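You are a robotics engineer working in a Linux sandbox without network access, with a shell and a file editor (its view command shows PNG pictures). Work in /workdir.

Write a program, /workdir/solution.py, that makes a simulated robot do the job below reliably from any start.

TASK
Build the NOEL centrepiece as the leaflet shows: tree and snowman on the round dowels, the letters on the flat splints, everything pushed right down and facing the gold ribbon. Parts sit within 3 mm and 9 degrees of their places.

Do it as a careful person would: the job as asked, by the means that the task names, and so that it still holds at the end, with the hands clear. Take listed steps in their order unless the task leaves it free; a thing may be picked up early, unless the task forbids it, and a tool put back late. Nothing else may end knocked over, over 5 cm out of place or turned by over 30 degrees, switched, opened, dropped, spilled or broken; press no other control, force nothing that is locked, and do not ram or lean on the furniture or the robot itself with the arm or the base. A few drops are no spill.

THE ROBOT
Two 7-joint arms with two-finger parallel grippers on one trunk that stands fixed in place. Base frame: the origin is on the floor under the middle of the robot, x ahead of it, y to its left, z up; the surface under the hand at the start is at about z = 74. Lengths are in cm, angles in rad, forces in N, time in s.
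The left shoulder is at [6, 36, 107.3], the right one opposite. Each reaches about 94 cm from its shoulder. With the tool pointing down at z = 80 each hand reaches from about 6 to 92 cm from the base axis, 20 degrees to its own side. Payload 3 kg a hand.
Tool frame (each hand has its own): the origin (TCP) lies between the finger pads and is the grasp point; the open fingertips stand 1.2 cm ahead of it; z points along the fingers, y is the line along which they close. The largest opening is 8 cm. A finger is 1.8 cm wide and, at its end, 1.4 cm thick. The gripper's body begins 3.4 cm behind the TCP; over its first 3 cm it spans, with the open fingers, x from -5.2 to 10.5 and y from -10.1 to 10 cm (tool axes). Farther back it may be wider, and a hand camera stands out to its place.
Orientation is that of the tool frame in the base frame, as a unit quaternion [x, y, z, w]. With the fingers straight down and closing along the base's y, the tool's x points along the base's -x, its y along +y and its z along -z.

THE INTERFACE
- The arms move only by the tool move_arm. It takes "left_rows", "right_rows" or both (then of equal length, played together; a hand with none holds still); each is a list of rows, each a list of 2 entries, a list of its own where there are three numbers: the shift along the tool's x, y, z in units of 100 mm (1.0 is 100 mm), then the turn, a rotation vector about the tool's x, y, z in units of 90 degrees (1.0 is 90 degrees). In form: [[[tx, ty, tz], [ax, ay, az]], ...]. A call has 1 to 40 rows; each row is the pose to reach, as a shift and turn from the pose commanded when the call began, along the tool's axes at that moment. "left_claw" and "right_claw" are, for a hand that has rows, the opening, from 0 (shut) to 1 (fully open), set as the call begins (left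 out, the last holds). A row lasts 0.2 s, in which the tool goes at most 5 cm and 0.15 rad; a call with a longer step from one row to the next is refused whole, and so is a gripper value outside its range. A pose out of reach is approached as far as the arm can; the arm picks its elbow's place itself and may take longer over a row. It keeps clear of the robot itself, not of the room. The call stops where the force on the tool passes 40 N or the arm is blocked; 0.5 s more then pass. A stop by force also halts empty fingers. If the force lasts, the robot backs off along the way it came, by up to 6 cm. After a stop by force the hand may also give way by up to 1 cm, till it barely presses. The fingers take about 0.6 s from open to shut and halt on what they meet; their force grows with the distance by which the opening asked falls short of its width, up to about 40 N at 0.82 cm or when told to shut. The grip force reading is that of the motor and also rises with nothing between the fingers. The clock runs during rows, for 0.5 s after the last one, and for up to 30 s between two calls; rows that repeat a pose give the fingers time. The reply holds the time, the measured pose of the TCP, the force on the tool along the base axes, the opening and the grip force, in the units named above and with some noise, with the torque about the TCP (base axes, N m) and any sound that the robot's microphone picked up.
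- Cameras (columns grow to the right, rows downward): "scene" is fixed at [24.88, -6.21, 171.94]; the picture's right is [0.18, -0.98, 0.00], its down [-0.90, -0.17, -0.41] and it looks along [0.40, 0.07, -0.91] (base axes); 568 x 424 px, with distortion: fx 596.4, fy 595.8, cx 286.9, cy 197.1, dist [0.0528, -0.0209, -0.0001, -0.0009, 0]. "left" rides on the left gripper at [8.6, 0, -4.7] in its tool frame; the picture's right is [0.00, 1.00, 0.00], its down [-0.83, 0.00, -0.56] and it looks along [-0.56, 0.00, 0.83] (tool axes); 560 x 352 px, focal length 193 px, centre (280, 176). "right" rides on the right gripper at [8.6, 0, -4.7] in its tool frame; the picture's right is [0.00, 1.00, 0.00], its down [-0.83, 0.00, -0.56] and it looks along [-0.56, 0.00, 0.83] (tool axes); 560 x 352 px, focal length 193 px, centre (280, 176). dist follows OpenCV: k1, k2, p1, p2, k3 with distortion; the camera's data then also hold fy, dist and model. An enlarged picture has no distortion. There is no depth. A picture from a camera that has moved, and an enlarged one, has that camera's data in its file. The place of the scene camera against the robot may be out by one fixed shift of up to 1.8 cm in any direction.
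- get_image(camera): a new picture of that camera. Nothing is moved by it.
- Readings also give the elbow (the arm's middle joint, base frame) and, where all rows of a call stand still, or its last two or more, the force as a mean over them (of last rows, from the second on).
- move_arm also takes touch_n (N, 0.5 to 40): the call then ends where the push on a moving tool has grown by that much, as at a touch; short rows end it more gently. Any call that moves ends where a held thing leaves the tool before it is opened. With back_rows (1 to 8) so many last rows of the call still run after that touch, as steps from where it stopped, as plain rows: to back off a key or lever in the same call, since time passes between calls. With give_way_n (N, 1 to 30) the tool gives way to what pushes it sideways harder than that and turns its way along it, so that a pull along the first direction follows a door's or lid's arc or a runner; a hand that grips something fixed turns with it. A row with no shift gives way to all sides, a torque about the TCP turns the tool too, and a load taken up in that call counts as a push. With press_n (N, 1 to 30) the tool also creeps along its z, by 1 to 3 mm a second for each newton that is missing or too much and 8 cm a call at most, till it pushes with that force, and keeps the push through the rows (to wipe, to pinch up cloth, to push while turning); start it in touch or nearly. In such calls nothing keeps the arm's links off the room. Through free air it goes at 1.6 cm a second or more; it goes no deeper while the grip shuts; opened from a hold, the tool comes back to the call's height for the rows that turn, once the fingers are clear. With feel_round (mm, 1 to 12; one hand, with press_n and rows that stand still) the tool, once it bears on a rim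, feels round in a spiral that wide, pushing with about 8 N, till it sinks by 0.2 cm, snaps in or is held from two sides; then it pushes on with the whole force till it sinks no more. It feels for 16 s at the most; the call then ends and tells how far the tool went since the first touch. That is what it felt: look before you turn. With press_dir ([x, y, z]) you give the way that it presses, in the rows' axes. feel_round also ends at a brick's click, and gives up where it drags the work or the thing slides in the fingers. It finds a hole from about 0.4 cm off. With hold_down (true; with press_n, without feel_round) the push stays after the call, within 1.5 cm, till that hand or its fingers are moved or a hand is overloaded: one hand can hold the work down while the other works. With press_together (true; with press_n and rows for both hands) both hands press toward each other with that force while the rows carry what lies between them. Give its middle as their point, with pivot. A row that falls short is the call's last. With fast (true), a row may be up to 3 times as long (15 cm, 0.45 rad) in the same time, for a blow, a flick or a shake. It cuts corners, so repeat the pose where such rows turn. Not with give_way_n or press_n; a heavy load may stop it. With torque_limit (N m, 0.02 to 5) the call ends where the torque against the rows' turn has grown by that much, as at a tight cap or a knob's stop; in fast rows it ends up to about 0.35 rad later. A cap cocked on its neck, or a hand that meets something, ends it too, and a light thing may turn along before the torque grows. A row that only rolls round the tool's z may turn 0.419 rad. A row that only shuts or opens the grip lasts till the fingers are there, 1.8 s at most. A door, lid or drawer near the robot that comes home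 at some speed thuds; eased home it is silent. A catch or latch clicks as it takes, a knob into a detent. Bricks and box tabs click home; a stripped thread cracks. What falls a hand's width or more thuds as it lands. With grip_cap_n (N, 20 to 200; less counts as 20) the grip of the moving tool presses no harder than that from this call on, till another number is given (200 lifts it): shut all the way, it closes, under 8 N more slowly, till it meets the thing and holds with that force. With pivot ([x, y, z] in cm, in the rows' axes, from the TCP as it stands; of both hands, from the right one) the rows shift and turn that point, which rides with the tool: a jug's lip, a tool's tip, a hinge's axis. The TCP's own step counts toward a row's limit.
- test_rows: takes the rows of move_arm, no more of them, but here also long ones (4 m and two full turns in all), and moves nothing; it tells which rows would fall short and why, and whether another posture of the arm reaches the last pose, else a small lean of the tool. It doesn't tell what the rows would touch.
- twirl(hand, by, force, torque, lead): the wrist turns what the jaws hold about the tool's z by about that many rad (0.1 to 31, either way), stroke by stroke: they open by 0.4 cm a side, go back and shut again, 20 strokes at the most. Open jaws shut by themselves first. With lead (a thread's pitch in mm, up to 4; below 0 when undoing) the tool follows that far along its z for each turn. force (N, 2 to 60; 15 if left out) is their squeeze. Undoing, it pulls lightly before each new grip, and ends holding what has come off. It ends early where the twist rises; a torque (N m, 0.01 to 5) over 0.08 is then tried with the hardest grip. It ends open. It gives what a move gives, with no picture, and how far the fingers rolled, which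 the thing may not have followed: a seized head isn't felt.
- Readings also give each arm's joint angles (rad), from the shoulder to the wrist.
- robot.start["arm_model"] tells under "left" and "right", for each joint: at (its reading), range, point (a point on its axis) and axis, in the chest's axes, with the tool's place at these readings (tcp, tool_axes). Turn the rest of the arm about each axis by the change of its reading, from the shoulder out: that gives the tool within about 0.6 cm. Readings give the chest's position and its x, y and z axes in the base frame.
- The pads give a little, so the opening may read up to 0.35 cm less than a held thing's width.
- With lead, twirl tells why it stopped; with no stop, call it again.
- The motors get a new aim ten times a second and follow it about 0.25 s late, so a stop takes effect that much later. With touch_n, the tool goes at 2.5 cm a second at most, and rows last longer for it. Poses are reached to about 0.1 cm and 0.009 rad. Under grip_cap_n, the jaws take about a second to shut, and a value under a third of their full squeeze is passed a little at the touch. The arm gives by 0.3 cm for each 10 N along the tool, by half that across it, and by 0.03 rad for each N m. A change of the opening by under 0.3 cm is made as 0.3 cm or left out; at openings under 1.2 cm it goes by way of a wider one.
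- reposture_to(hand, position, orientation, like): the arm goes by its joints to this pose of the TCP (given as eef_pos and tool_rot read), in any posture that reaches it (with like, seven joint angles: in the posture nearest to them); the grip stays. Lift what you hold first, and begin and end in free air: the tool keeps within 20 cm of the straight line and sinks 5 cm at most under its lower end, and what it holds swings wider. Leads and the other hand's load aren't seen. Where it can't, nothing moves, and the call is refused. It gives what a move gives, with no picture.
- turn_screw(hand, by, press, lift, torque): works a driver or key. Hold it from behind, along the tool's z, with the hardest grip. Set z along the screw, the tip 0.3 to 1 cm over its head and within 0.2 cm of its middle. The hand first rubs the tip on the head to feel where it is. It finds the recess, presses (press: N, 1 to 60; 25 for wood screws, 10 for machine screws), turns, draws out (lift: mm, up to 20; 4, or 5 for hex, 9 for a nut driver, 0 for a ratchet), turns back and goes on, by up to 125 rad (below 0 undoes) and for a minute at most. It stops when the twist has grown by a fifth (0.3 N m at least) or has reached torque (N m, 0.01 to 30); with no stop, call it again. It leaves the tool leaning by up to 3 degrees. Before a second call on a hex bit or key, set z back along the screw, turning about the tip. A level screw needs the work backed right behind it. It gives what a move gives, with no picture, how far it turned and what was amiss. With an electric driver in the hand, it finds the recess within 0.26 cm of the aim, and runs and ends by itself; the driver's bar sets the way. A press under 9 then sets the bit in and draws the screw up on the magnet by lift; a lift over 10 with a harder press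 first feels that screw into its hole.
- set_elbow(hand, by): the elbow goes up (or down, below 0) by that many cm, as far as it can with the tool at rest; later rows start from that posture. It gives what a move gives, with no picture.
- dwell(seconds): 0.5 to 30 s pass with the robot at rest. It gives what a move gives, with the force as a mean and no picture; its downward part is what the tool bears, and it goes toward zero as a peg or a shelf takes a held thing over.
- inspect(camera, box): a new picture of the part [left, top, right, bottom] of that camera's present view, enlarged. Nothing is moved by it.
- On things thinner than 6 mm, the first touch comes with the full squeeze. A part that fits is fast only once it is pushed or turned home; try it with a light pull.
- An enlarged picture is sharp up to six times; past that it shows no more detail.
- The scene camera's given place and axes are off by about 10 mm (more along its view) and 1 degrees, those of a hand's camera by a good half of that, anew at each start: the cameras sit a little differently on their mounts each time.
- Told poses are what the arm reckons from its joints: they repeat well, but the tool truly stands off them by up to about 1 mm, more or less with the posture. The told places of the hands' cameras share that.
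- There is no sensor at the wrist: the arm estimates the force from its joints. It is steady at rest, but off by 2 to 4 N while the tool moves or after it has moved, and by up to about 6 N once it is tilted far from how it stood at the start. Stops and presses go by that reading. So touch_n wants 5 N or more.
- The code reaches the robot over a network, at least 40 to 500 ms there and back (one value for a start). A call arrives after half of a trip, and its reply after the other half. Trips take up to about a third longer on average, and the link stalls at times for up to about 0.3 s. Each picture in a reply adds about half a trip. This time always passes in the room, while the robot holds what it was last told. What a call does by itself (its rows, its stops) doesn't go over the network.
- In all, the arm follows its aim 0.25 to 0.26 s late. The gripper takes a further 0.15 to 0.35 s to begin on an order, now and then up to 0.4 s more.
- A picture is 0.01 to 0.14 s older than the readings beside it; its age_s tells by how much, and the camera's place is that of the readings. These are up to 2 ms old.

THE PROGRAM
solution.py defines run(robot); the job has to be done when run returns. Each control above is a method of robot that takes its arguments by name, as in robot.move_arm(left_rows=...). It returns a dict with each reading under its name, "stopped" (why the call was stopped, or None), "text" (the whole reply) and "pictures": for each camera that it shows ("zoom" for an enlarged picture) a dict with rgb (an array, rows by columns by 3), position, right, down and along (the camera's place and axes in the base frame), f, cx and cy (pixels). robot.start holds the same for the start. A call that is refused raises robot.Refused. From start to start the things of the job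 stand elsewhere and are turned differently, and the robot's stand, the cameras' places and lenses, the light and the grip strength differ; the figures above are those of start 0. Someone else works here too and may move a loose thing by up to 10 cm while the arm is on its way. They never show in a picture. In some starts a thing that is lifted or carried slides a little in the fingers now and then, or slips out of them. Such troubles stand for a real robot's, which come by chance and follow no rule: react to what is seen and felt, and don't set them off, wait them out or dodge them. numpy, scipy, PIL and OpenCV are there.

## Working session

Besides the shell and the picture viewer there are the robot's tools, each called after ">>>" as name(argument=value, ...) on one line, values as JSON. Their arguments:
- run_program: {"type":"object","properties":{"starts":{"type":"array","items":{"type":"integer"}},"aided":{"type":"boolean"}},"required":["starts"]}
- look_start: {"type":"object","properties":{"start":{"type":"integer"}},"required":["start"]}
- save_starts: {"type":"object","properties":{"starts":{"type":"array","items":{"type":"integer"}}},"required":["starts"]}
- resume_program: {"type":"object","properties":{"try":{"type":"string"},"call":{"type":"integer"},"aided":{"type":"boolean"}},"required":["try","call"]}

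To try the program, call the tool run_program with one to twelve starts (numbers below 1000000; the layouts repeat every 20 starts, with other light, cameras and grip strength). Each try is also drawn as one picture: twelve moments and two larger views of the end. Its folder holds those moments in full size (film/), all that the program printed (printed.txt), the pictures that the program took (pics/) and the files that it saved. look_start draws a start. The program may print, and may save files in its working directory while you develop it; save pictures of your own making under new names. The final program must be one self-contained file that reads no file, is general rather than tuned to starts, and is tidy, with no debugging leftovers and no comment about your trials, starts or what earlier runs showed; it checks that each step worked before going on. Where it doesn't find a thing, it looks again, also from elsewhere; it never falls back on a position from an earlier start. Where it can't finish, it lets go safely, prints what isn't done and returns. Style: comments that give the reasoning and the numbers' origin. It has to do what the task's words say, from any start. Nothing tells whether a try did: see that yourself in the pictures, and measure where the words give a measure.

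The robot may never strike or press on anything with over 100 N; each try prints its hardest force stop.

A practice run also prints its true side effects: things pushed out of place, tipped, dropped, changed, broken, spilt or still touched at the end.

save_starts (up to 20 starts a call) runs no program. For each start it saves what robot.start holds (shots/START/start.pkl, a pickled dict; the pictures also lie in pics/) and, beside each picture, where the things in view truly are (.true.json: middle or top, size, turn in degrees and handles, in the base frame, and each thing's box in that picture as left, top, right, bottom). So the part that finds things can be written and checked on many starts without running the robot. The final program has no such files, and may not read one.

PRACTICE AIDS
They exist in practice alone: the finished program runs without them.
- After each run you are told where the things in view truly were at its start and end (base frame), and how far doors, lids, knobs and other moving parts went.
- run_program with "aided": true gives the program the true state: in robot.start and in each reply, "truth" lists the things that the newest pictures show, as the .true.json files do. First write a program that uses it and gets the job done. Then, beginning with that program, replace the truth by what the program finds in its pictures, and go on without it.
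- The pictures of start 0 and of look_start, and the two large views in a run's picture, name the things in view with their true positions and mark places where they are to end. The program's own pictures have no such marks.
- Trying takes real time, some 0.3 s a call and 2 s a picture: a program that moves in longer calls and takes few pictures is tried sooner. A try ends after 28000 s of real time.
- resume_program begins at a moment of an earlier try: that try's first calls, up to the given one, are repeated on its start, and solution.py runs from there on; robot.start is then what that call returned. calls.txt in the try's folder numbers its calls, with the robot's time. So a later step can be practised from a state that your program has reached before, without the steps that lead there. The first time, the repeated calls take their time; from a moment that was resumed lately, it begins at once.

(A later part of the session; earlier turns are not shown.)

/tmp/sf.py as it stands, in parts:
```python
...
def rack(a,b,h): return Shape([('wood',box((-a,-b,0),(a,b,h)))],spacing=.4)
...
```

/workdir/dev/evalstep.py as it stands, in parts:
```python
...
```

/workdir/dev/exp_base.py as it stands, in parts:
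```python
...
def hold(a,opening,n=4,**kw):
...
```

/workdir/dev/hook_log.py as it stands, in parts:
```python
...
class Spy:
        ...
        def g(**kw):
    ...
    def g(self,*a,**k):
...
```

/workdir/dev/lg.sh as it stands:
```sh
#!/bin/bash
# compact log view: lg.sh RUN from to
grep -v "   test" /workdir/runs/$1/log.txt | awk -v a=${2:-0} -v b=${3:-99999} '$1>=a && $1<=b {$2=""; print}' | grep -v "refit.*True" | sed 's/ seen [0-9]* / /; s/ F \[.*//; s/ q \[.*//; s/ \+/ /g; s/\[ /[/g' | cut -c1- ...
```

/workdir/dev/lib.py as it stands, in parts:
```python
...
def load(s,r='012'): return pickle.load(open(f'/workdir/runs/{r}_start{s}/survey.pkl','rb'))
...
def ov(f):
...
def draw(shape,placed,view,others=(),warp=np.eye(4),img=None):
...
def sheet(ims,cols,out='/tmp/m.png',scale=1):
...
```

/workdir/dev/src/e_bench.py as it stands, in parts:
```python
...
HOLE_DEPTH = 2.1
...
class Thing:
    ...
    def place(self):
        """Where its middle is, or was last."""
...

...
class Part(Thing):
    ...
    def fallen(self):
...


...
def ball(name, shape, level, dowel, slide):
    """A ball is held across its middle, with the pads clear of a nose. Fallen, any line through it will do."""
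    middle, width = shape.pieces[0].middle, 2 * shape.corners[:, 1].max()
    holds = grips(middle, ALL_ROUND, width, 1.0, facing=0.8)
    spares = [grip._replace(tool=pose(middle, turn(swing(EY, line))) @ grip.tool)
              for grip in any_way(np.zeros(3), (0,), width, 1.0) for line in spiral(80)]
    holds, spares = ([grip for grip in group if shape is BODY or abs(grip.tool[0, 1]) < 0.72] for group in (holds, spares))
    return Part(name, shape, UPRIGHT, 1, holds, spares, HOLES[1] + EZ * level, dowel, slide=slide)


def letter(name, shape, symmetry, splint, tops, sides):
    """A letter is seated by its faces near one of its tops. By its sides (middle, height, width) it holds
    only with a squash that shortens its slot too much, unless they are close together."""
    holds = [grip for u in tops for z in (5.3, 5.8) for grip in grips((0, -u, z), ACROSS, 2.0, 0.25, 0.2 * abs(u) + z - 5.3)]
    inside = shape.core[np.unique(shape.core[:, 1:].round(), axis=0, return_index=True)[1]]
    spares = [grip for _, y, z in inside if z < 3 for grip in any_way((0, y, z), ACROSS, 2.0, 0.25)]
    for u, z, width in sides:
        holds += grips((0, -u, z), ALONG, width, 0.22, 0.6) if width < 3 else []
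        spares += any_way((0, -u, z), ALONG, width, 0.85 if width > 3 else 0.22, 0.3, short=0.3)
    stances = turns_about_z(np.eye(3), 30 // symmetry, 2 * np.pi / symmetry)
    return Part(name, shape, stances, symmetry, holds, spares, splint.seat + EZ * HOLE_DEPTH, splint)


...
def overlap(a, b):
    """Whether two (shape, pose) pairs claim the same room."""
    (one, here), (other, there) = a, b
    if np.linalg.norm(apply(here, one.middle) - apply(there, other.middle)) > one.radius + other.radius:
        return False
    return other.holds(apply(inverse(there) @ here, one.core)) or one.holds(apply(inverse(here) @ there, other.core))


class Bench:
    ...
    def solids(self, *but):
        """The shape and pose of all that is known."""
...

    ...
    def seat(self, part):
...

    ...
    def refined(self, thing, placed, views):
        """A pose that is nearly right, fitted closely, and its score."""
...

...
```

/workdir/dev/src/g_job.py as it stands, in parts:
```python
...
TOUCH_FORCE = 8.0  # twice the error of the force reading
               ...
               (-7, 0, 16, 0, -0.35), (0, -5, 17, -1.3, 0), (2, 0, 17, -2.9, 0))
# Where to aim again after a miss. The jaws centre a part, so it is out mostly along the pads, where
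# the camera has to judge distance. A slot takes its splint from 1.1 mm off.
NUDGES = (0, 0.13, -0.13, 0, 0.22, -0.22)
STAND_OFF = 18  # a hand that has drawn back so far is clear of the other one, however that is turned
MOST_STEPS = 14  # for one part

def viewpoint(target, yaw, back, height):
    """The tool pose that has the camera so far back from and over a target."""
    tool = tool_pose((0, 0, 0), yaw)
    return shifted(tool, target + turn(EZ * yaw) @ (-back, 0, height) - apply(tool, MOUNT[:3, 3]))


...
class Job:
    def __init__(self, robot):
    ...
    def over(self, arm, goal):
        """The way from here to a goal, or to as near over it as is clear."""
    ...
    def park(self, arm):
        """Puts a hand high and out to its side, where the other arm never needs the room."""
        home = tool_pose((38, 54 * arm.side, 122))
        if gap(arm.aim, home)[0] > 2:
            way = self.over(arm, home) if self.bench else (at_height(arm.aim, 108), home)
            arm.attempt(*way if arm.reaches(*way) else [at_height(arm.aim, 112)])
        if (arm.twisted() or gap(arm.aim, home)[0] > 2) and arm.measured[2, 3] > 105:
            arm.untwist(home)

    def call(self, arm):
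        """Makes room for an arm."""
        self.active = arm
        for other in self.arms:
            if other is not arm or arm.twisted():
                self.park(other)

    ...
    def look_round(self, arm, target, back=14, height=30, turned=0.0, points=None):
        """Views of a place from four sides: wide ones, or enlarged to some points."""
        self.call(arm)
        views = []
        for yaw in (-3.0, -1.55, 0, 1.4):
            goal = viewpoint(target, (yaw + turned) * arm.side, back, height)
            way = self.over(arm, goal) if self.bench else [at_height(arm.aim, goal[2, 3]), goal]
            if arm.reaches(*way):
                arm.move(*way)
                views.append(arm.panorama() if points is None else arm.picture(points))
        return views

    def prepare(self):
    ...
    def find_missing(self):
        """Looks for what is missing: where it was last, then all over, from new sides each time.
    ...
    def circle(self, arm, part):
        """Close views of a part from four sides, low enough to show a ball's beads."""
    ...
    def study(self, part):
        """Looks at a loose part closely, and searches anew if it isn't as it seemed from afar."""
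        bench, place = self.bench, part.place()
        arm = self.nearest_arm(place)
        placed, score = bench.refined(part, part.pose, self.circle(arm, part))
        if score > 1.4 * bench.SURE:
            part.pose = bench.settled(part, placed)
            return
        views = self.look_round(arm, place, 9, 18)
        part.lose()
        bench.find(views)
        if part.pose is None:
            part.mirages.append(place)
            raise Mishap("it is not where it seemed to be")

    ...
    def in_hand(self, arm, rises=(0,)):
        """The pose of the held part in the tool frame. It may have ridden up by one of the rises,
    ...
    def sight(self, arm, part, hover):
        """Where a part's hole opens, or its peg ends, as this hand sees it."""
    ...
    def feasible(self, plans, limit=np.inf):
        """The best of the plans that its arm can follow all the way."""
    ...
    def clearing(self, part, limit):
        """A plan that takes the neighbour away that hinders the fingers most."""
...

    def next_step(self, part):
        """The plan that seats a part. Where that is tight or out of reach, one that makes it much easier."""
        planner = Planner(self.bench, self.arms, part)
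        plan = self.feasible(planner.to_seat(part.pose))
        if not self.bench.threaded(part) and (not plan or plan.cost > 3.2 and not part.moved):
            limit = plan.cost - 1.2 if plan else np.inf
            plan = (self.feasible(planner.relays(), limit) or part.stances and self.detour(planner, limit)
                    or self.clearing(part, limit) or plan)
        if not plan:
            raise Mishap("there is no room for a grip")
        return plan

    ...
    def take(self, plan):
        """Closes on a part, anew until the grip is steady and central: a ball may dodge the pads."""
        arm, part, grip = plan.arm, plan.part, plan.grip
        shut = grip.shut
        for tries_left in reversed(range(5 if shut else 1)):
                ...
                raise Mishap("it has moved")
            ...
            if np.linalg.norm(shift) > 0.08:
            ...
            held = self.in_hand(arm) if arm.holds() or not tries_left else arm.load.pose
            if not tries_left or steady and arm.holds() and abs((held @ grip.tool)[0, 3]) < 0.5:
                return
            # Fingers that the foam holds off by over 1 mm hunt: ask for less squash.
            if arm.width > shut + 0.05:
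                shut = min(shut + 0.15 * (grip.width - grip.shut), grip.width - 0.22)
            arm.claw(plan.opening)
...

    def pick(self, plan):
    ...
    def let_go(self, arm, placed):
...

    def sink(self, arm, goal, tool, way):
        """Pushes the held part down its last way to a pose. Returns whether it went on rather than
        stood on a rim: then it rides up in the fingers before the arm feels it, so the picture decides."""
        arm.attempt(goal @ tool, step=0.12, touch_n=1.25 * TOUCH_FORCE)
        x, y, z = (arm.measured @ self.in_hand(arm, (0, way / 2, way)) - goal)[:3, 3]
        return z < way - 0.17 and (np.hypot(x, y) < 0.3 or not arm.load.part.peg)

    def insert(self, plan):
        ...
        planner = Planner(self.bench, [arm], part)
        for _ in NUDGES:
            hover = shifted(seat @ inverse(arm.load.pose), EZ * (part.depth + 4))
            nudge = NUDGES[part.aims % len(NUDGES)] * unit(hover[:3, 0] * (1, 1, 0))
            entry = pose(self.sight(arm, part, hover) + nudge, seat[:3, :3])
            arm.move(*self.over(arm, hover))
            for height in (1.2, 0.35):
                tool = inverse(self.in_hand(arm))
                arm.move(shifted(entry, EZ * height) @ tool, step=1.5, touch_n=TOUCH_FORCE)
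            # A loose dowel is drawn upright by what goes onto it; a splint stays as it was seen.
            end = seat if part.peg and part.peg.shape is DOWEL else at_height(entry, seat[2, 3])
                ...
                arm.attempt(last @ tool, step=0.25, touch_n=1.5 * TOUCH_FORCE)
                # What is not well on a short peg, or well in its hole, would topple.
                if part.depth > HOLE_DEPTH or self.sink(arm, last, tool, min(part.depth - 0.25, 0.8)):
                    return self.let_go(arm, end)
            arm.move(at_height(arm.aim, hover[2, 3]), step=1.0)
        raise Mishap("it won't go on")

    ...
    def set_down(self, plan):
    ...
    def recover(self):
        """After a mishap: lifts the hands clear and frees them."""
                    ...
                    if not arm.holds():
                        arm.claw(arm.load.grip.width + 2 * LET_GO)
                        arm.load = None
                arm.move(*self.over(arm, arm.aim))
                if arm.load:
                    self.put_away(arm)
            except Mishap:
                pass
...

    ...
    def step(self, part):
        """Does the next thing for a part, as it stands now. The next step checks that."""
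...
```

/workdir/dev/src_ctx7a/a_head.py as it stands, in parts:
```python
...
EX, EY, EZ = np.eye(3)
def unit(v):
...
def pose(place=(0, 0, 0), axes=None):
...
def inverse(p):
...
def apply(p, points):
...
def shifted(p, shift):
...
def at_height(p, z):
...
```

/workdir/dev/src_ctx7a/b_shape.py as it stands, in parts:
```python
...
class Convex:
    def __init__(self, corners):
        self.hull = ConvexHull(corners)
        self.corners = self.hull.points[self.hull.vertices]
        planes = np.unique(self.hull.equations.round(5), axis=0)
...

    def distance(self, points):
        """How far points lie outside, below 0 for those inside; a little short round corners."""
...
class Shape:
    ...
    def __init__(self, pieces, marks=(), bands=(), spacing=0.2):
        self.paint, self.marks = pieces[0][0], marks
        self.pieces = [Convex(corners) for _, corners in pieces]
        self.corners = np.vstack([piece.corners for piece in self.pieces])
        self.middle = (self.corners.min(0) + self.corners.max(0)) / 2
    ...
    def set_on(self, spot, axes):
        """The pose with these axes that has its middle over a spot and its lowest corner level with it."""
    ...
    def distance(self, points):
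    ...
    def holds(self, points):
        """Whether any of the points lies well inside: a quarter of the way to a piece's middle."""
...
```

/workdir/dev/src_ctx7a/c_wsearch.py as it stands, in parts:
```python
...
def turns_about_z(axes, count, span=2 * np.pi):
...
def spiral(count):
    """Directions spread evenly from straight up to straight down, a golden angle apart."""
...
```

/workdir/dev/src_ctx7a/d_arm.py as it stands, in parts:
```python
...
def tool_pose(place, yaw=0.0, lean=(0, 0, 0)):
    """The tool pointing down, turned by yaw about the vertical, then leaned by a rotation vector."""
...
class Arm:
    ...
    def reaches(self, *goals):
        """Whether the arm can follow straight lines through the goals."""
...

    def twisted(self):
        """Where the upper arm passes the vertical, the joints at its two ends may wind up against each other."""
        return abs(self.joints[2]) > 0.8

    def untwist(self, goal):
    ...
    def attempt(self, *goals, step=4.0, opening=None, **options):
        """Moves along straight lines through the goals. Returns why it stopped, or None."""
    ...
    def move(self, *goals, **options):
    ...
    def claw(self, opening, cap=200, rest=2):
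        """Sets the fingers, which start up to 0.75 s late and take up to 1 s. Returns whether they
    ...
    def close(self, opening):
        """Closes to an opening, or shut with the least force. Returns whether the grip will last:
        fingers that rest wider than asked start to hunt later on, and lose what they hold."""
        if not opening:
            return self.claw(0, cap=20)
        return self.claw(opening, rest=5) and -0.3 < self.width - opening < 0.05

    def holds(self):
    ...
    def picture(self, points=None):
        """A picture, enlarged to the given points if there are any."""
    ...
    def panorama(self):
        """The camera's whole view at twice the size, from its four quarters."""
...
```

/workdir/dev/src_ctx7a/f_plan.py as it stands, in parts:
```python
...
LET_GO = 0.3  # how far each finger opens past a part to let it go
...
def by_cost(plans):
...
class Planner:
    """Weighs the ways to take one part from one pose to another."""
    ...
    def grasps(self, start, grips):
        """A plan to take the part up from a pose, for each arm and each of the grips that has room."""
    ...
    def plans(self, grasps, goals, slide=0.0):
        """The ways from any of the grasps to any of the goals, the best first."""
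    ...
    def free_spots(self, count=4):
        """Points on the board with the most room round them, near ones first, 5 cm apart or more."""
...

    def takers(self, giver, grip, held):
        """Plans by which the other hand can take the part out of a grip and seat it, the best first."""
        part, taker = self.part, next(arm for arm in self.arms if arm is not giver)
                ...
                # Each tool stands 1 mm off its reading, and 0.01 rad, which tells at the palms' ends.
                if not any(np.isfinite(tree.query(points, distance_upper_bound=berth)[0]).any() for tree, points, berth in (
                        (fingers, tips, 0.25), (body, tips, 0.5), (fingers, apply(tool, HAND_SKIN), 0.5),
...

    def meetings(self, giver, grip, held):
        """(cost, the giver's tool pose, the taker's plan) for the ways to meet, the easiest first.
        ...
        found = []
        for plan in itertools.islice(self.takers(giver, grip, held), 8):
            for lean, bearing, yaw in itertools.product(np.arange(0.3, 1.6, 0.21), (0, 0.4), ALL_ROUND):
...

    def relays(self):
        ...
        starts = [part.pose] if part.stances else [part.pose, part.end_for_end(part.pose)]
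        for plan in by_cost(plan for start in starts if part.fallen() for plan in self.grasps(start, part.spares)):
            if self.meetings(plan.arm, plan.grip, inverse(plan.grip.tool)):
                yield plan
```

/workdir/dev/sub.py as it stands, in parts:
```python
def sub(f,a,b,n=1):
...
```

```bash
cd /workdir/dev; grep -h "PICK" ../runs/039_start{40,38,39}/log.txt | sed 's/cost.*from/from/; s/rise.*q//; s/ \+/ /g' | cut -c1-170; grep -h "   test" ../runs/039_*/log.txt | sed 's/.*row[s]* [0-9-]*: //; s/short by.*rad//' | cut -c1-70 | sort | uniq -c | sort -rn | head
```

```text
 101 117 PICK the tree's dowel left from [74.3 20.1 80.2] yaw -60 to [63.4 2.1 75.5] yaw -60 lean [-10. -6.] [-0.19 -0.62 -0.23 2.26 -0.13 1.49 -0.37]
 147 163 PICK the snowman's dowel left from [74.1 23.9 80.2] yaw -60 to [ 63.4 -12.2 75.5] yaw -45 lean [-8. -8.] [ 0.78 0.57 -0.2 1.74 0.14 0.84 0.52]
 194 209 PICK the largest tier left from [65.8 14. 75.8] yaw -65 to [63.4 2.1 77.6] yaw -75 lean [ 0. -0.] [ 0.89 0.88 -0.2 1.2 0.17 1.07 0.68]
 258 277 PICK the large tier left from [48.1 20.4 75.5] yaw -1 to [63.4 2.1 79.6] yaw -75 lean [ 0. -0.] [ 0.81 0.58 -0.24 1.74 0.17 0.84 0.5 ]
 308 332 PICK the small tier left from [68.3 23.6 75.7] yaw -31 to [63.4 2.1 81.6] yaw -75 lean [ 0. -0.] [ 0.97 0.61 -0.41 1.73 0.3 0.85 0.42]
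 359 387 PICK the smallest tier left from [60.3 19.5 75.7] yaw -44 to [63.4 2.1 83.6] yaw -75 lean [ 0. -0.] [ 0.98 0.58 -0.43 1.73 0.3 0.9 0.42]
 403 432 PICK the star left from [74.2 12. 77. ] yaw -90 to [63.4 2.1 85.6] yaw -90 lean [-12. 0.] [ 0.98 0.55 -0.43 1.72 0.27 0.93 0.44]
 464 501 PICK the body right from [ 74.2 -21.6 77.2] yaw 15 to [ 63.4 -12.2 77.6] yaw 15 lean [ 0. -0.] [ 0.81 0.89 -0.72 1.55 0.67 0.96 1.28]
 542 598 PICK the head right from [ 67.6 -34.7 76.7] yaw -160 to [ 63.4 -12.2 82.1] yaw 15 lean [ 0. -0.] [ 0.73 -1. -0.74 2.21 -0.62 1.74 0.15]
 662 758 PICK the hat right from [ 63.3 -42.1 75.8] yaw 87 to [ 63.4 -12.2 85.6] yaw 75 lean [ 0. -0.] [ 1.22 -1.42 -0.74 2.15 -0.9 2.12 0.48]
 712 813 PICK the O's splint left from [54.3 26.8 76.3] yaw -90 to [57.2 -2.5 75.5] yaw -90 lean [12. -0.] [ 0.5 -0.85 -0.66 2.23 -0.48 1.63 -0.01]
 762 872 PICK the N's splint left from [54.3 24.2 76.3] yaw -90 to [57.2 5.6 75.5] yaw -90 lean [-24. 0.] [-0.12 -0.64 -0.28 2.26 -0.17 1.5 -0.34]
 808 921 PICK the E's splint left from [54.3 21.6 76.3] yaw -90 to [57.2 -8.5 75.5] yaw -90 lean [-24. 0.] [ 1.2 0.4 -0.62 2.02 0.31 0.82 0.41]
 855 970 PICK the L's splint left from [54.3 19. 76.3] yaw -0 to [ 57.2 -14.1 75.5] yaw -0 lean [ -0. -24.] [ 1.26 0.7 -0.58 1.62 0.45 0.96 0.52]
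 903 1020 PICK the N right from [ 60.4 -30.1 77.9] yaw -70 to [57.2 5.6 77.6] yaw 90 lean [-24. 0.] [ 0.99 -1.21 -0.78 2.17 -0.78 1.92 0.32]
 955 1095 PICK the N right from [ 60.4 -30.2 78. ] yaw -70 to [57.2 5.6 77.6] yaw 90 lean [-24. 0.] [ 0.91 -1.14 -0.77 2.19 -0.72 1.87 0.28]
1006 1168 PICK the N right from [ 60.6 -30.2 78. ] yaw -70 to [57.2 5.6 77.6] yaw 90 lean [-24. 0.] [ 0.91 -1.14 -0.78 2.19 -0.73 1.87 0.27]
1083 1276 PICK the N right from [ 53.9 -48.6 75. ] yaw -21 to [ 56.1 -51.4 75. ] yaw -21 lean [-0. 0.] [ 1.16 -1.38 -0.75 2.16 -0.88 2.08 0.46]
1235 1470 PICK the N left from [63. 19.7 77.4] yaw -91 to [63. 16.6 75.6] yaw -91 lean [-0. -0.] [ 0.83 -1.08 -0.76 2.2 -0.68 1.81 0.23]
 103 126 PICK the tree's dowel left from [59.1 23.8 80.2] yaw -60 to [48.4 2.2 75.5] yaw -90 lean [ 0. -0.] [-0.84 -0.63 0.24 2.26 0.14 1.49 -0.65]
 153 183 PICK the snowman's dowel left from [59.2 20. 80.2] yaw -60 to [ 48.4 -12.2 75.5] yaw -90 lean [ 0. -0.] [-0.78 -0.62 0.19 2.26 0.11 1.49 -0.62]
 199 228 PICK the largest tier left from [50.8 13.9 75.7] yaw -76 to [48.4 2.2 77.6] yaw -90 lean [ 0. -0.] [ 0.49 0.59 0.48 1.77 -0.35 0.86 1.13]
 260 294 PICK the large tier left from [45.3 23.1 75.8] yaw -31 to [48.4 2.2 79.6] yaw -90 lean [ 0. -0.] [ 0.18 0.33 0.57 2.21 -0.28 0.67 0.95]
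 334 377 PICK the small tier right from [33.2 30.7 75.5] yaw -180 to [48.4 2.2 81.6] yaw 75 lean [12. -3.] [-0.56 -0.6 0.04 2.27 0.02 1.47 -0.54]
 410 466 PICK the smallest tier left from [42.8 13.8 75.8] yaw -74 to [48.4 2.2 83.6] yaw -90 lean [ 0. -0.] [-0.2 -0.63 -0.24 2.27 -0.13 1.48 -0.38]
 454 512 PICK the star left from [59.2 11.9 76.9] yaw -90 to [48.4 2.2 85.6] yaw -90 lean [ 0. -0.] [ 0.64 0.2 0.12 2.21 -0.04 0.74 0.78]
 517 584 PICK the body right from [ 57.7 -18.1 77.1] yaw -61 to [ 48.4 -12.2 77.6] yaw 15 lean [ 3. -12.] [ 0.85 -1.09 -0.78 2.19 -0.7 1.82 0.22]
 637 742 PICK the head right from [ 62. -30.9 76.7] yaw 67 to [ 48.4 -12.2 82.1] yaw 150 lean [ 6. 10.] [ 0.92 -1.17 -0.78 2.19 -0.74 1.88 0.28]
 754 891 PICK the hat right from [ 62.1 -37. 75.8] yaw 29 to [ 48.4 -12.2 85.6] yaw 75 lean [ 0. -0.] [ 0.6 0.07 -0.03 2.42 0. 0.65 1.97]
 803 943 PICK the O's splint left from [39.3 26.8 76.4] yaw -90 to [42.2 -2.5 75.5] yaw -90 lean [12. -0.] [ 0.1 -0.68 -0.44 2.26 -0.27 1.52 -0.23]
 870 1010 PICK the N's splint left from [39.3 24.2 76.4] yaw -90 to [42.2 5.6 75.5] yaw -90 lean [-24. 0.] [ 1.08 0.19 -0.19 2.23 0.05 0.73 0.87]
 916 1057 PICK the E's splint left from [39.3 21.6 76.4] yaw -91 to [42.2 -8.5 75.5] yaw -90 lean [-24. 0.] [ 0.79 0.03 0.01 2.44 -0.01 0.67 0.8 ]
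 964 1110 PICK the L's splint right from [39.3 19. 76.4] yaw 0 to [ 42.2 -14.1 75.5] yaw -0 lean [ -0. -24.] [ 0.05 -0.68 -0.41 2.26 -0.25 1.52 -0.26]
1012 1166 PICK the N right from [ 51.5 -34.4 77.9] yaw -7 to [42.2 5.6 77.6] yaw 90 lean [-24. 0.] [ 0.16 -0.18 0.35 2.78 0.13 0.53 0.39]
1086 1246 PICK the L right from [ 53. -25.2 78. ] yaw 128 to [ 42.2 -14.1 77.6] yaw 180 lean [ -0. -12.] [ 0.46 0.07 0.36 2.41 -0.04 0.67 0.84]
1158 1323 PICK the O right from [ 44.5 -27.9 78. ] yaw -12 to [42.2 -2.5 77.6] yaw 90 lean [12. -0.] [-0.03 -0.2 0.55 2.78 0.21 0.54 0.33]
1224 1392 PICK the E right from [ 44.3 -41.3 77.9] yaw 53 to [42.2 -8.5 77.6] yaw 90 lean [ 0. -0.] [ 0.62 -0.05 0.1 2.55 0.01 0.64 0.71]
 101 123 PICK the tree's dowel left from [54.3 25.2 80.3] yaw -61 to [43.4 7.2 75.6] yaw -90 lean [ 0. -0.] [-0.71 -0.61 0.14 2.26 0.08 1.49 -0.6 ]
 148 173 PICK the snowman's dowel left from [54.1 29. 80.3] yaw -60 to [43.4 -7.2 75.6] yaw -90 lean [ 0. -0.] [ 0.05 0.13 0.69 2.47 -0.15 0.57 0.86]
 194 224 PICK the largest tier left from [45.8 19.1 75.8] yaw -75 to [43.4 7.2 77.7] yaw -90 lean [ 0. -0.] [ 0.43 0.41 0.52 2.07 -0.3 0.72 1.14]
 244 281 PICK the large tier left from [39.4 34.1 75.8] yaw -14 to [43.4 7.2 79.7] yaw -90 lean [ 0. -0.] [ 0.14 0.13 0.6 2.47 -0.13 0.57 0.85]
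 297 346 PICK the small tier right from [27.8 28.4 75.5] yaw 166 to [43.4 7.2 81.7] yaw 75 lean [12. -3.] [-0.63 -0.59 0.09 2.26 0.05 1.48 -0.56]
 347 409 PICK the smallest tier left from [37.7 21.5 75.9] yaw -61 to [43.4 7.2 83.7] yaw -90 lean [ 0. -0.] [-0.16 -0.62 -0.26 2.26 -0.15 1.49 -0.36]
 391 458 PICK the star left from [54.2 17.1 77.1] yaw -90 to [43.4 7.2 85.7] yaw -90 lean [-12. -0.] [ 0.54 0.02 0.21 2.46 -0.01 0.66 0.76]
 455 541 PICK the body right from [ 52.2 -11.5 77.2] yaw 133 to [43.4 -7.2 77.7] yaw 15 lean [ 0. -0.] [-0.12 -0.64 -0.29 2.26 -0.17 1.49 -0.34]
 530 639 PICK the head right from [ 59. -34.7 76.7] yaw 153 to [43.4 -7.2 82.2] yaw 30 lean [ 0. -0.] [ 0.89 0.46 -0.79 2.27 0.58 0.61 1.07]
 587 706 PICK the head right from [ 68. -34.7 76.2] yaw 89 to [ 69.7 -34.4 75.8] yaw 89 lean [-1. 0.] [ 0.3 0.32 -0.26 1.93 0.1 0.91 1.4 ]
 641 783 PICK the head right from [ 50.2 -33.8 77.1] yaw 135 to [ 51.2 -32.3 76.7] yaw 135 lean [-0. -0.] [0.1 0.11 0. 2.61 0. 0.41 1.5 ]
 685 847 PICK the head right from [ 50.2 -34.3 77.1] yaw -59 to [ 51.8 -35.2 76.7] yaw -59 lean [53. 26.] [ 0.03 0.12 0.07 2.6 -0.02 0.43 1.52]
 810 995 PICK the O right from [ 36.1 -23.3 77.9] yaw 174 to [ 50.9 -31. 74.9] yaw 45 lean [ 8. -8.] [-0.53 -0.6 0.01 2.27 0.01 1.47 -0.52]
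     30 the arm would meet the other arm; ; another posture of the arm reaches
     14 joint 1, 7 at its end (1 is at the shoulder); ; another posture of the
     11 joint 1 at its end (1 is at the shoulder); ; another posture of the ar
      1 the arm would meet the robot's body; ; another posture of the arm reac
```

```bash
cd /workdir/dev; grep -n "" ../runs/039_start39/log.txt | sed -n '/BUILD 8/,$p' | cut -d: -f2- | sed 's/ seen [0-9]* / /; s/ F \[.*//; s/ q \[.*//; s/ \+/ /g; s/\[ /[/g' | cut -c1-190 | head -110
```

```text
 517 618 == BUILD 8 the head
 529 639 study the head (array([59. , -34.7, 76.7]), 'up', array([0., 0., 1.]), 'yaw 123') [75] sc 0.86 d [0.02 0.05 0.16] r [0.3 -0.3 2.9] n1
 530 639 PICK the head right cost 0.83 w 3.9 open 5.3 at [-0. -0. 1.8] from [59. -34.7 76.7] yaw 153 to [43.4 -7.2 82.2] yaw 30 lean [0. -0.] rise 0.00
 533 648 refit the head True [76] sc 0.87 d [-0.01 -0.03 0.04] r [-0.6 -0.7 0.8] n1
 536 652 refit the head True [77] sc 0.82 d [-0.03 0.01 -0.03] r [0.6 0. 0.4] n1
 537 654 STOP row 2 (right hand): the held thing left the tool [] [58.69, -34.26, 76.91] [1.4, -1.5, 0.7]
 543 660 close 2.90 True 2.92 2.5
 544 660 hand w 2.92 N 2.5 rel [0.86 -0.02 0.15] [-0.7 -13.9 5.4] [78] sc 0.81 n 37 z 76.97
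 548 665 refit the head False [79] sc 0.20 d [0.39 -0.21 0.04] r [0.3 0.2 -0.3] n1
 548 665 MISHAP pick it has moved
 548 665 MISHAP pick it has moved
 548 665 MISHAP step it has moved
 574 684 find: missing [] found [('the head', [68.0, -34.7, 76.1], 90)] cpu 2
 586 706 study the head (array([68. , -34.7, 76.2]), 'up', array([-1. , 0.02, 0.01]), 'yaw 134') [81] sc 0.91 d [0.01 0.01 0.09] r [0.2 0.8 -1. ] n1
 587 706 PICK the head right cost 0.50 w 3.9 open 5.3 at [-0. 0. 1.8] from [68. -34.7 76.2] yaw 89 to [69.7 -34.4 75.8] yaw 89 lean [-1. 0.] rise 0.00
 590 715 refit the head True [82] sc 0.95 d [-0.02 -0.02 0.03] r [-0. 0.1 0.2] n1
 593 720 refit the head True [83] sc 0.85 d [-0.02 0.04 -0.03] r [0.7 -0.1 0.1] n1
 594 722 STOP row 3 (right hand): the held thing left the tool [] [67.91, -34.38, 76.0] [0.2, -1.4, -0.7]
 599 728 close 2.90 True 2.92 1.1
 600 728 hand w 2.92 N 1.1 rel [-0.68 0.39 -0.08] [0.2 4.9 -2.8] [84] sc 0.55 n 76 z 76.08
 604 734 refit the head True [85] sc 0.40 d [0.15 0.22 0.06] r [-1.1 0.9 11.8] n1
 611 744 close 2.90 True 2.86 2.1
 612 744 hand w 2.86 N 2.1 rel [-0.48 0.48 0.04] [-0.7 -0.8 -1.1] [86] sc 0.75 n 76 z 76.13
 615 749 hand w 3.06 N 11.1 rel [-0.39 0.39 0.12] [-1.1 -0.6 -1.9] [87] sc 0.74 n 1 z 83.52
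 616 749 hand w 3.06 N 11.1 rel [-0.37 0.38 0.11] [-1.2 -0.6 -1.7] [88] sc 0.72 n 1 z 83.52
 616 749 MISHAP present the hands can't meet
 616 749 MISHAP hand_over the hands can't meet
 616 749 MISHAP step the hands can't meet
 618 753 PUT AWAY
 622 758 hand w 3.09 N 13.5 rel [-0.44 0.36 0.16] [-0.8 -2.3 -1.2] [89] sc 0.73 n 76 z 78.75
 624 763 STOP row 7 (right hand): the force on the tool changed by as much as was asked [] [50.2, -33.8, 77.29] [-0.8, -1.3, 0.2]
 624 763 let go w 2.92 6.0
 640 783 study the head (array([50.2, -33.8, 77.1]), 'up', array([-0.7 , -0.71, 0. ]), 'yaw -179') [90] sc 0.90 d [0.24 0.12 -0.05] r [3.1 -7.9 -10.8] n1
 641 783 PICK the head right cost 0.34 w 3.9 open 5.3 at [-0. 0. 1.8] from [50.2 -33.8 77.1] yaw 135 to [51.2 -32.3 76.7] yaw 135 lean [-0. -0.] rise 0.00
 644 793 refit the head True [91] sc 0.97 d [-0.02 -0.02 0.02] r [0.1 0.1 -0.5] n1
 647 798 refit the head True [92] sc 0.82 d [-0.02 -0.01 -0.05] r [-0. 0.6 0.5] n1
 648 799 STOP row 2 (right hand): the held thing left the tool [] [49.93, -33.51, 76.93] [-0.3, -0.9, 1.4]
 655 807 close 2.90 True 2.82 3.5
 656 807 hand w 2.82 N 3.5 rel [0.01 0.43 -0.03] [-0.4 -0.3 -0.6] [93] sc 0.83 n 1 z 76.99
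 659 811 hand w 3.13 N 10.9 rel [0.2 0.32 0.58] [0.4 -2.4 -2.2] [94] sc 0.76 n 76 z 79.94
 660 811 hand w 3.13 N 10.9 rel [0.43 0.3 0.99] [1.6 -3.4 -0.3] [95] sc 0.86 n 3 z 79.94
 660 811 MISHAP present the hands can't meet
 660 811 MISHAP hand_over the hands can't meet
 660 811 MISHAP step the hands can't meet
 662 816 PUT AWAY
 666 822 hand w 2.89 N 1.8 rel [0.52 0.39 1.02] [1.9 -1.7 0.4] [96] sc 0.87 n 1 z 79.61
 668 825 let go w 2.89 2.2
 684 847 study the head (array([50.2, -34.3, 77.1]), 'up', array([-0.73, 0.68, 0. ]), 'yaw 92') [97] sc 0.86 d [0.19 -0.23 -0.07] r [-5. -4.5 -14.3] n1
 685 847 planned in 14
 685 847 PICK the head right cost 2.28 w 3.9 open 5.3 at [-0. -0. 1.8] from [50.2 -34.3 77.1] yaw -59 to [51.8 -35.2 76.7] yaw -59 lean [53. 26.] rise 0.00
 688 865 refit the head True [98] sc 0.95 d [0.02 -0.02 -0.01] r [-0.6 0.7 0. ] n1
 691 870 refit the head True [99] sc 0.94 d [0.02 -0.04 -0.04] r [-0.4 0.1 -0. ] n1
 692 871 STOP row 3 (right hand): the held thing left the tool [] [50.51, -34.2, 76.91] [-0.3, -2.0, 1.2]
 697 877 close 2.90 True 2.75 3.4
 698 877 hand w 2.75 N 3.4 rel [0.04 -0.14 -0.08] [0.9 5.2 -5.3] [100] sc 0.80 n 1 z 76.91
 701 880 hand w 2.75 N 3.2 rel [0.1 -0.16 -0.11] [2.2 2.3 -7.8] [101] sc 0.92 n 1 z 79.89
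 702 880 hand w 2.75 N 3.2 rel [0.1 -0.16 -0.11] [2.2 2.5 -7.7] [102] sc 0.91 n 1 z 79.89
 711 887 hand w 2.75 N 3.0 rel [0.11 -0.15 -0.12] [2.3 1.9 -7.9] [103] sc 0.85 n 1 z 104.95
 711 887 PRESENT the head left cost 0.92 w 3.9 open 5.1 at [-0. -0. 1.8] from [50.3 -34.3 77.1] yaw -45 to [43.4 -7.2 82.2] yaw -45 lean [17. 17.] rise 0.00 giver z [0.38 0.9 -0.22] taker z 
 714 897 STOP row 4 (left hand): the held thing left the tool [] [47.85, 0.57, 104.83] [-4.3, 1.6, 2.6]
 720 904 close 2.90 False 2.99 8.4
 721 905 STOP row 1 (left hand): the held thing left the tool [] [47.94, 0.1, 104.92] [0.9, -0.8, 0.3]
 723 907 withdraw right [(3.3, 5.3, array([-4.4, -0.5, 2.2])), (4.56, 0.5, array([0.9, -1. , 0.5]))]
 730 920 hand w 2.92 N 2.3 rel [0.19 0.01 0.23] [-0.5 4.2 1.6] [104] sc 0.75 n 1 z 122.00
 739 929 sight [0.05 -0.08 -0. ] [105] sc 0.97 d [-0.01 -0.04 -0.02] r [0.1 0. -0.2] n1
 741 931 hand w 2.92 N 2.1 rel [0.19 -0. 0.24] [-0.7 -0.7 -1. ] [106] sc 0.81 n 1 z 92.70
 743 933 hand w 2.92 N 2.0 rel [0.22 0. 0.22] [-0.7 -0.6 -1.2] [107] sc 0.87 n 1 z 89.80
 746 937 hand w 2.92 N 2.1 rel [0.24 0.01 0.11] [-0.7 -0.8 0.9] [108] sc 0.85 n 3 z 88.08
 746 937 sink 0.55 True foot [0.02 -0.04 0.13]
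 750 945 let go w 3.6 1.9
 775 976 examine the head (array([-0.07, 0.02, 0.04]), 'yaw -0.8 tilt 0.5') [109] sc 0.87 seen 143
 775 976 == BUILD 9 the hat
 776 976 test left row 7: the arm would meet the other arm; short by 0.4 cm and 0.07 rad; another posture of the arm reaches the 
 777 976 test left row 7: the arm would meet the other arm; short by 0.4 cm and 0.07 rad; another posture of the arm reaches the 
 778 976 test left row 7: the arm would meet the other arm; short by 0.4 cm and 0.07 rad; another posture of the arm reaches the 
 779 976 test left row 7: the arm would meet the other arm; short by 0.4 cm and 0.07 rad; another posture of the arm reaches the 
 780 976 test left row 7: the arm would meet the other arm; short by 0.4 cm and 0.07 rad; another posture of the arm reaches the 
 781 976 test left row 7: the arm would meet the other arm; short by 0.4 cm and 0.07 rad; another posture of the arm reaches the 
 782 976 test left row 7: the arm would meet the other arm; short by 0.4 cm and 0.07 rad; another posture of the arm reaches the 
 783 976 test left row 7: the arm would meet the other arm; short by 0.4 cm and 0.07 rad; another posture of the arm reaches the 
 784 976 test left row 7: the arm would meet the other arm; short by 0.4 cm and 0.07 rad; another posture of the arm reaches the 
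 785 976 test left row 7: the arm would meet the other arm; short by 0.4 cm and 0.07 rad; another posture of the arm reaches the 
 786 976 test left row 7: the arm would meet the other arm; short by 0.4 cm and 0.07 rad; another posture of the arm reaches the 
 787 976 test left row 7: the arm would meet the other arm; short by 0.4 cm and 0.07 rad; another posture of the arm reaches the 
 788 976 test left row 7: the arm would meet the other arm; short by 0.4 cm and 0.07 rad; another posture of the arm reaches the 
 789 976 test left row 9: the arm would meet the other arm; short by 2.5 cm and 0.733 rad; another posture of the arm reaches the
 790 976 test left row 9: the arm would meet the other arm; short by 2.5 cm and 0.733 rad; another posture of the arm reaches the
 791 976 test left row 9: the arm would meet the other arm; short by 1.2 cm and 0.297 rad; another posture of the arm reaches the
 792 976 test left row 9: the arm would meet the other arm; short by 1.2 cm and 0.297 rad; another posture of the arm reaches the
 793 976 test left row 9: the arm would meet the other arm; short by 1.2 cm and 0.297 rad; another posture of the arm reaches the
 794 976 test left row 9: the arm would meet the other arm; short by 1.2 cm and 0.297 rad; another posture of the arm reaches the
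 795 976 test left row 9: the arm would meet the other arm; short by 1.2 cm and 0.297 rad; another posture of the arm reaches the
 796 976 test left row 9: the arm would meet the other arm; short by 1.2 cm and 0.297 rad; another posture of the arm reaches the
 797 976 test left row 9: the arm would meet the other arm; short by 1.2 cm and 0.297 rad; another posture of the arm reaches the
 798 976 test left row 9: the arm would meet the other arm; short by 1.2 cm and 0.297 rad; another posture of the arm reaches the
 799 976 test left row 9: the arm would meet the other arm; short by 1.2 cm and 0.297 rad; another posture of the arm reaches the
 800 976 test left row 9: the arm would meet the other arm; short by 1.2 cm and 0.297 rad; another posture of the arm reaches the
 801 976 test left row 9: the arm would meet the other arm; short by 1.2 cm and 0.297 rad; another posture of the arm reaches the
 802 976 test left row 9: the arm would meet the other arm; short by 1.2 cm and 0.297 rad; another posture of the arm reaches the
 803 976 test left row 9: the arm would meet the other arm; short by 1.2 cm and 0.297 rad; another posture of the arm reaches the
 804 976 test left row 9: the arm would meet the other arm; short by 1.2 cm and 0.297 rad; another posture of the arm reaches the
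 805 976 test left row 9: the arm would meet the other arm; short by 1.2 cm and 0.297 rad; another posture of the arm reaches the
 809 995 test left row 7: the arm would meet the robot's body; short by 11.4 cm and 0.436 rad; another posture of the arm reaches
 810 995 planned in 15
 810 995 PICK the O right cost 0.68 w 2.0 open 3.4 at [0. 0. 5.3] from [36.1 -23.3 77.9] yaw 174 to [50.9 -31. 74.9] yaw 45 lean [8. -8.] rise 0.00
 813 1009 refit the O True [110] sc 0.98 d [-0.03 -0.03 0.09] r [0. -0.8 -0. ] n1
 816 1013 refit the O True [111] sc 0.92 d [0.01 0.01 0.01] r [0.2 0.4 0.1] n1
 822 1021 close 1.75 False 1.8 1.5
 823 1021 hand w 1.8 N 1.5 rel [0.05 0.03 -0. ] [0.2 -0.7 -0.1] [112] sc 0.89 n 1 z 80.49
 827 1025 refit the O True [113] sc 0.95 d [0.03 -0.01 0. ] r [0. 0.3 -0.1] n1
```

```bash
cd /workdir/dev; ./lg.sh 039_start39 827 1000 | head -30; python3 - <<'E'
from lib import *
f=sorted(glob.glob('../runs/039_start39/ov/*study_hat.pkl')); print(f)
d=ov(f[0]); b=d['bench']
ims=[draw(d['part'].shape,d['X'],v,b.solids(d['part'],b.leaflet)[1:]) for v in d['views']]
sheet(ims,2)
E
```

```text
833 close 1.75 True 1.7 2.5
834 hand w 1.7 N 2.5 rel [0.06 0.03 0.01] [0.3 -0.6 -0. ] [114] sc 0.93 n 1 z 80.51
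837 hand w 1.7 N 2.8 rel [0.07 0.02 0.07] [0.1 -0.8 0.2] [115] sc 0.98 n 1 z 83.45
840 hand w 1.67 N 2.0 rel [0.05 0.02 0.23] [0.3 0.1 0.3] [116] sc 0.99 n 1 z 82.01
842 let go w 1.73 4.9
846 find: missing ['the hat'] found [] cpu 0
846 study the hat
846 MISHAP study it is not where it seemed to be
846 MISHAP step it is not where it seemed to be
854 find: missing ['the hat'] found [] cpu 0
880 find: missing ['the hat'] found [] cpu 17
906 find: missing ['the hat'] found [] cpu 39
932 find: missing ['the hat'] found [] cpu 27
935 untwist left [-0.12 -0.64 -0.29 2.26 -0.17 1.5 -0.34]
935 find: missing ['the hat'] found [] cpu 0
959 find: missing [] found [('the hat', [31.8, -29.1, 76.0], 35)] cpu 14
961 find: missing ['the hat'] found [] cpu 0
961 study the hat
961 MISHAP study it is not where it seemed to be
961 MISHAP step it is not where it seemed to be
969 find: missing ['the hat'] found [] cpu 0
995 find: missing ['the hat'] found [] cpu 18
[]Traceback (most recent call last):
  File "<stdin>", line 3, in <module>
IndexError: list index out of range
```

```bash
cd /workdir/dev; cp -r src src_ctx8a; python3 - <<'E'
from sub import sub
# 1. mirages inside things of the same paint
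sub('src/b_shape.py','''        self.paint, self.marks = pieces[0][0], marks
        self.pieces = [Convex(corners) for _, corners in pieces]
''','''        self.paint, self.marks = pieces[0][0], marks
        self.pieces = [Convex(corners, paint) for paint, corners in pieces]
''')
sub('src/b_shape.py','''    def __init__(self, corners):
        self.hull = ConvexHull(corners)
''','''    def __init__(self, corners, paint=None):
        self.hull, self.paint = ConvexHull(corners), paint
''')
sub('src/e_bench.py','''    """Whether two (shape, pose) pairs claim the same room."""
    (one, here), (other, there) = a, b
    if np.linalg.norm(apply(here, one.middle) - apply(there, other.middle)) > one.radius + other.radius:
        return False
    return other.holds(apply(inverse(there) @ here, one.core)) or one.holds(apply(inverse(here) @ there, other.core))
''','''    """Whether two (shape, pose) pairs claim the same room. A thin shape also fits just inside
    the edge of a thick one of its paint, as a splint does in its rack."""
    (one, here), (other, there) = a, b
    middle = apply(inverse(there) @ here, one.middle)
    if np.linalg.norm(middle - other.middle) > one.radius + other.radius:
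        return False
    return (other.holds(apply(inverse(there) @ here, one.core)) or one.holds(apply(inverse(here) @ there, other.core))
            or len(one.pieces) == 1 and any(piece.paint == one.paint and piece.distance(middle) < 0.05 for piece in other.pieces))
''')
# 6. balls
sub('src/e_bench.py','''Fallen, any line through it will do."""''','''Fallen, any line through it will do
    that misses its flat ends."""''')
sub('src/e_bench.py','''for line in spiral(80)]
    holds, spares''','''for line in spiral(80) if abs(line[2]) < 0.7]
    holds, spares''')
sub('src/f_plan.py','''    def takers(self, giver, grip, held):
        """Plans by which the other hand can take the part out of a grip and seat it, the best first."""''','''    def takers(self, giver, grip, held, margin):
        """Plans by which the other hand can take the part out of a grip and seat it, the best first."""''')
sub('src/f_plan.py','''distance_upper_bound=berth)[0]).any() for tree, points, berth in (''','''distance_upper_bound=berth + margin)[0]).any() for tree, points, berth in (''')
sub('src/f_plan.py','''    def meetings(self, giver, grip, held):''','''    def meetings(self, giver, grip, held, margin=0.0):''')
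sub('src/f_plan.py','''self.takers(giver, grip, held), 8)''','''self.takers(giver, grip, held, margin), 8)''')
sub('src/f_plan.py','''        for plan in by_cost(plan for start in starts if part.fallen() for plan in self.grasps(start, part.spares)):
            if self.meetings(plan.arm, plan.grip, inverse(plan.grip.tool)):
                yield plan''','''        plans = by_cost(plan for start in starts if part.fallen() for plan in self.grasps(start, part.spares))
        for margin, plan in itertools.product((0.3, 0), plans[:60]):  # the part may shift as the jaws close
            if self.meetings(plan.arm, plan.grip, inverse(plan.grip.tool), margin):
                yield plan''')
# 3. steadiness
sub('src/d_arm.py','''        """Closes to an opening, or shut with the least force. Returns whether the grip will last:
        fingers that rest wider than asked start to hunt later on, and lose what they hold."""
        if not opening:
            return self.claw(0, cap=20)
        return self.claw(opening, rest=5) and -0.3 < self.width - opening < 0.05
''','''        """Closes to an opening, or shut with the least force. Returns whether the fingers came to rest."""
        return self.claw(opening, rest=5) if opening else self.claw(0, cap=20)
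''')
sub('src/g_job.py','''            if not tries_left or steady and arm.holds() and abs((held @ grip.tool)[0, 3]) < 0.5:
                return
            # Fingers that the foam holds off by over 1 mm hunt: ask for less squash.
            if arm.width > shut + 0.05:
''','''            # Fingers that a deep squash holds off their aim start to hunt later on: ask for less.
            held_off = arm.width > shut + 0.05 and grip.width - shut > 0.4
            if not tries_left or steady and not held_off and arm.holds() and abs((held @ grip.tool)[0, 3]) < 0.5:
                return
            if held_off:
''')
# 4. postures
sub('src/d_arm.py','''    def twisted(self):
        """Where the upper arm passes the vertical, the joints at its two ends may wind up against each other."""
        return abs(self.joints[2]) > 0.8
''','''    def twist(self):
        """Where the upper arm passes the vertical, the joints at its two ends wind up against each other,
        by up to about 0.8 rad. Wound up, the shoulder meets its stop in front of the robot."""
        return abs(self.joints[2])
''')
sub('src/g_job.py','''        if (arm.twisted() or gap''','''        if (arm.twist() > 0.45 or gap''')
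sub('src/g_job.py','''            if other is not arm or arm.twisted():''','''            if other is not arm or arm.twist() > 0.75 and not arm.load:''')
# 5. viewpoints
sub('src/g_job.py','''def viewpoint(target, yaw, back, height):
    """The tool pose that has the camera so far back from and over a target."""
    tool = tool_pose((0, 0, 0), yaw)
''','''def viewpoint(target, yaw, back, height, lean=(0, 0, 0)):
    """The tool pose that has the camera so far back from and over a target."""
    tool = tool_pose((0, 0, 0), yaw, lean)
''')
sub('src/g_job.py','''        views = []
        for yaw in (-3.0, -1.55, 0, 1.4):
            goal = viewpoint(target, (yaw + turned) * arm.side, back, height)
            way = self.over(arm, goal) if self.bench else [at_height(arm.aim, goal[2, 3]), goal]
            if arm.reaches(*way):
                arm.move(*way)
                views.append(arm.panorama() if points is None else arm.picture(points))
        return views
''','''        views, outward = [], unit(np.cross(EZ, target - arm.shoulder))
        for yaw in (-3.0, -1.55, 0, 1.4):
            # A lean moves the wrist 7 cm from or to the shoulder, and the lens is wide enough for it.
            for lean in (0, 0.35, -0.35):
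                goal = viewpoint(target, (yaw + turned) * arm.side, back, height, outward * lean)
                way = self.over(arm, goal) if self.bench else [at_height(arm.aim, goal[2, 3]), goal]
                if arm.reaches(*way):
                    arm.move(*way)
                    views.append(arm.panorama() if points is None else arm.picture(points))
                    break
        return views
''')
sub('src/g_job.py','''        placed, score = bench.refined(part, part.pose, self.circle(arm, part))
        if score > 1.4 * bench.SURE:
''','''        views = self.circle(arm, part)
        if len(views) < 2:
            return
        placed, score = bench.refined(part, part.pose, views)
        if score > 1.4 * bench.SURE:
''')
# 2. insertion
sub('src/g_job.py','''# Where to aim again after a miss. The jaws centre a part, so it is out mostly along the pads, where
# the camera has to judge distance. A slot takes its splint from 1.1 mm off.
NUDGES = (0, 0.13, -0.13, 0, 0.22, -0.22)
''','''# Where to aim again after a miss, along and across the pads. Along them the camera has to judge
# distance, and errs twice as much. A slot takes its splint from 0.9 mm off, or 2 mm lengthwise.
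NUDGES = ((0, 0), (0.1, 0.06), (-0.1, -0.06), (0.1, -0.06), (-0.1, 0.06), (0, 0), (0.2, 0), (-0.2, 0))
''')
sub('src/g_job.py','''    def sink(self, arm, goal, tool, way):''','''    def line_up(self, arm, entry):
        """Brings the held part just over an entry. Returns the aim for the tool, in the part's frame.
        The arm stops up to 1 mm off its aim, but by much the same all the way down: that is allowed for."""
        allowance = np.zeros(3)
        for height in (1.2, 0.65, 0.3):
            held = self.in_hand(arm) if height > 0.5 else held
            target = shifted(entry, EZ * height)
            arm.move(shifted(target, allowance) @ inverse(held), step=1.5, touch_n=TOUCH_FORCE)
            allowance += (target - arm.measured @ held)[:3, 3] * (1, 1, 0)
        return inverse(entry) @ shifted(entry, allowance) @ inverse(held)

    def sink(self, arm, goal, tool, way):''')
sub('src/g_job.py','''        arm.attempt(goal @ tool, step=0.12, touch_n=1.25 * TOUCH_FORCE)
''','''        arm.attempt(at_height(goal @ tool, arm.aim[2, 3]), goal @ tool, step=0.12, touch_n=1.25 * TOUCH_FORCE)
''')
sub('src/g_job.py','''        for _ in NUDGES:
            hover = shifted(seat @ inverse(arm.load.pose), EZ * (part.depth + 4))
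            nudge = NUDGES[part.aims % len(NUDGES)] * unit(hover[:3, 0] * (1, 1, 0))
            entry = pose(self.sight(arm, part, hover) + nudge, seat[:3, :3])
            arm.move(*self.over(arm, hover))
            for height in (1.2, 0.35):
                tool = inverse(self.in_hand(arm))
                arm.move(shifted(entry, EZ * height) @ tool, step=1.5, touch_n=TOUCH_FORCE)
''','''        for _ in NUDGES:
            hover = shifted(seat @ inverse(arm.load.pose), EZ * (part.depth + 4))
            along, across = NUDGES[part.aims % len(NUDGES)]
            nudge = along * np.cross(EZ, hover[:3, 1]) + across * hover[:3, 1]
            entry = pose(self.sight(arm, part, hover) + nudge * (1, 1, 0), seat[:3, :3])
            arm.move(*self.over(arm, hover))
            tool = self.line_up(arm, entry)
''')
sub('src/g_job.py','''                # What is not well on a short peg, or well in its hole, would topple.
                if part.depth > HOLE_DEPTH or self.sink(arm, last, tool, min(part.depth - 0.25, 0.8)):
                    return self.let_go(arm, end)
            arm.move(at_height(arm.aim, hover[2, 3]), step=1.0)
''','''                # What is not well in its hole would topple. What pinches its peg drops on as it springs back.
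                if part.depth > HOLE_DEPTH or self.sink(arm, last, tool, part.depth if part.peg else 0.8):
                    return self.let_go(arm, end)
            arm.move(at_height(arm.aim, hover[2, 3]), step=1.0)
            self.in_hand(arm)
''')
sub('src/g_job.py','''                arm.claw(arm.load.grip.width + 2 * LET_GO)
                arm.load = None

    # ----''','''                arm.claw(arm.load.grip.width + 2 * LET_GO)
                arm.load = None
            if arm.twist() > 0.45:
                self.park(arm)

    # ----''')
# 7. shifting a part as it lies
sub('src/g_job.py','''    def next_step(self, part):''','''    def shifting(self, planner):
        """A plan that lays a part in the open, as it lies now, where more grips have room."""
        part = planner.part
        goals = [part.shape.set_on(spot, axes) for spot in planner.free_spots() if np.linalg.norm(spot - part.place()) > 5
                 for axes in turns_about_z(part.pose[:3, :3], 8)]
        return self.feasible(planner.plans(planner.grasps(part.pose, part.grips + part.spares)[:40], goals, 1.0))

    def next_step(self, part):''')
sub('src/g_job.py','''                    or self.clearing(part, limit) or plan)''','''                    or self.clearing(part, limit) or plan or self.shifting(planner))''')
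sub('src/e_bench.py','''ALONG, width, 0.22, 0.6) if width < 3''','''ALONG, width, 0.15, 0.6) if width < 3''')
E
cat > hook_exp.py <<'E'
# ---- dev hook: the L by its sides, over and over
def build(self):
    b=self.bench; splint,part=b.parts[13],b.parts[15]
    n=int(os.getcwd().split('start')[-1]); sq=(0.15,0.22)[n%2]; print('squash',sq)
    flat=[g for g in part.grips if g.width==2]; side=[g._replace(shut=1.6-sq) for g in part.grips if g.width<2]
    def do(p):
        p.steps=0
        while not p.done and p.steps<6:
            p.steps+=1
            try: self.find_missing(); self.step(p)
            except Mishap as e: print(p.name,e); self.recover()
        return p.done
    for k in range(6):
        if not do(splint): break
        part.grips=side; part.aims=0
        if not do(part): break
        print('seated',k,'steps',part.steps,'aims',part.aims)
        if k==5: break
        part.done=False; home=part.origin
        P=Planner(b,self.arms,part); plan=self.feasible(P.plans(P.grasps(part.pose,flat),[home]))
        try: self.pick(plan); self.set_down(plan)
        except Mishap as e: print('back',e); self.recover()
    return False
Job.build=build
E
./build.sh hook_log.py hook_exp.py; python3 evalstep.py '../runs/039_start38/ov/201_*.pkl' 2>&1 | head -3; python3 evalfind.py ../runs/039_start36/ov/150_find.pkl
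```

```text
the E [ 34.762 -13.65   75.821] [[0.0, -0.1, -0.99], [0.0, 0.99, -0.1], [1.0, -0.0, 0.0]]
direct 0 spare grasps 22
Traceback (most recent call last):
runs/039_start36/ov/150_find.pkl cpu 3 lost []
    the L's splint [46.2 15.3 74.9] up [-0.23 -0.97  0.01] score 0.80 was [45.5 26.6 75.1]
```

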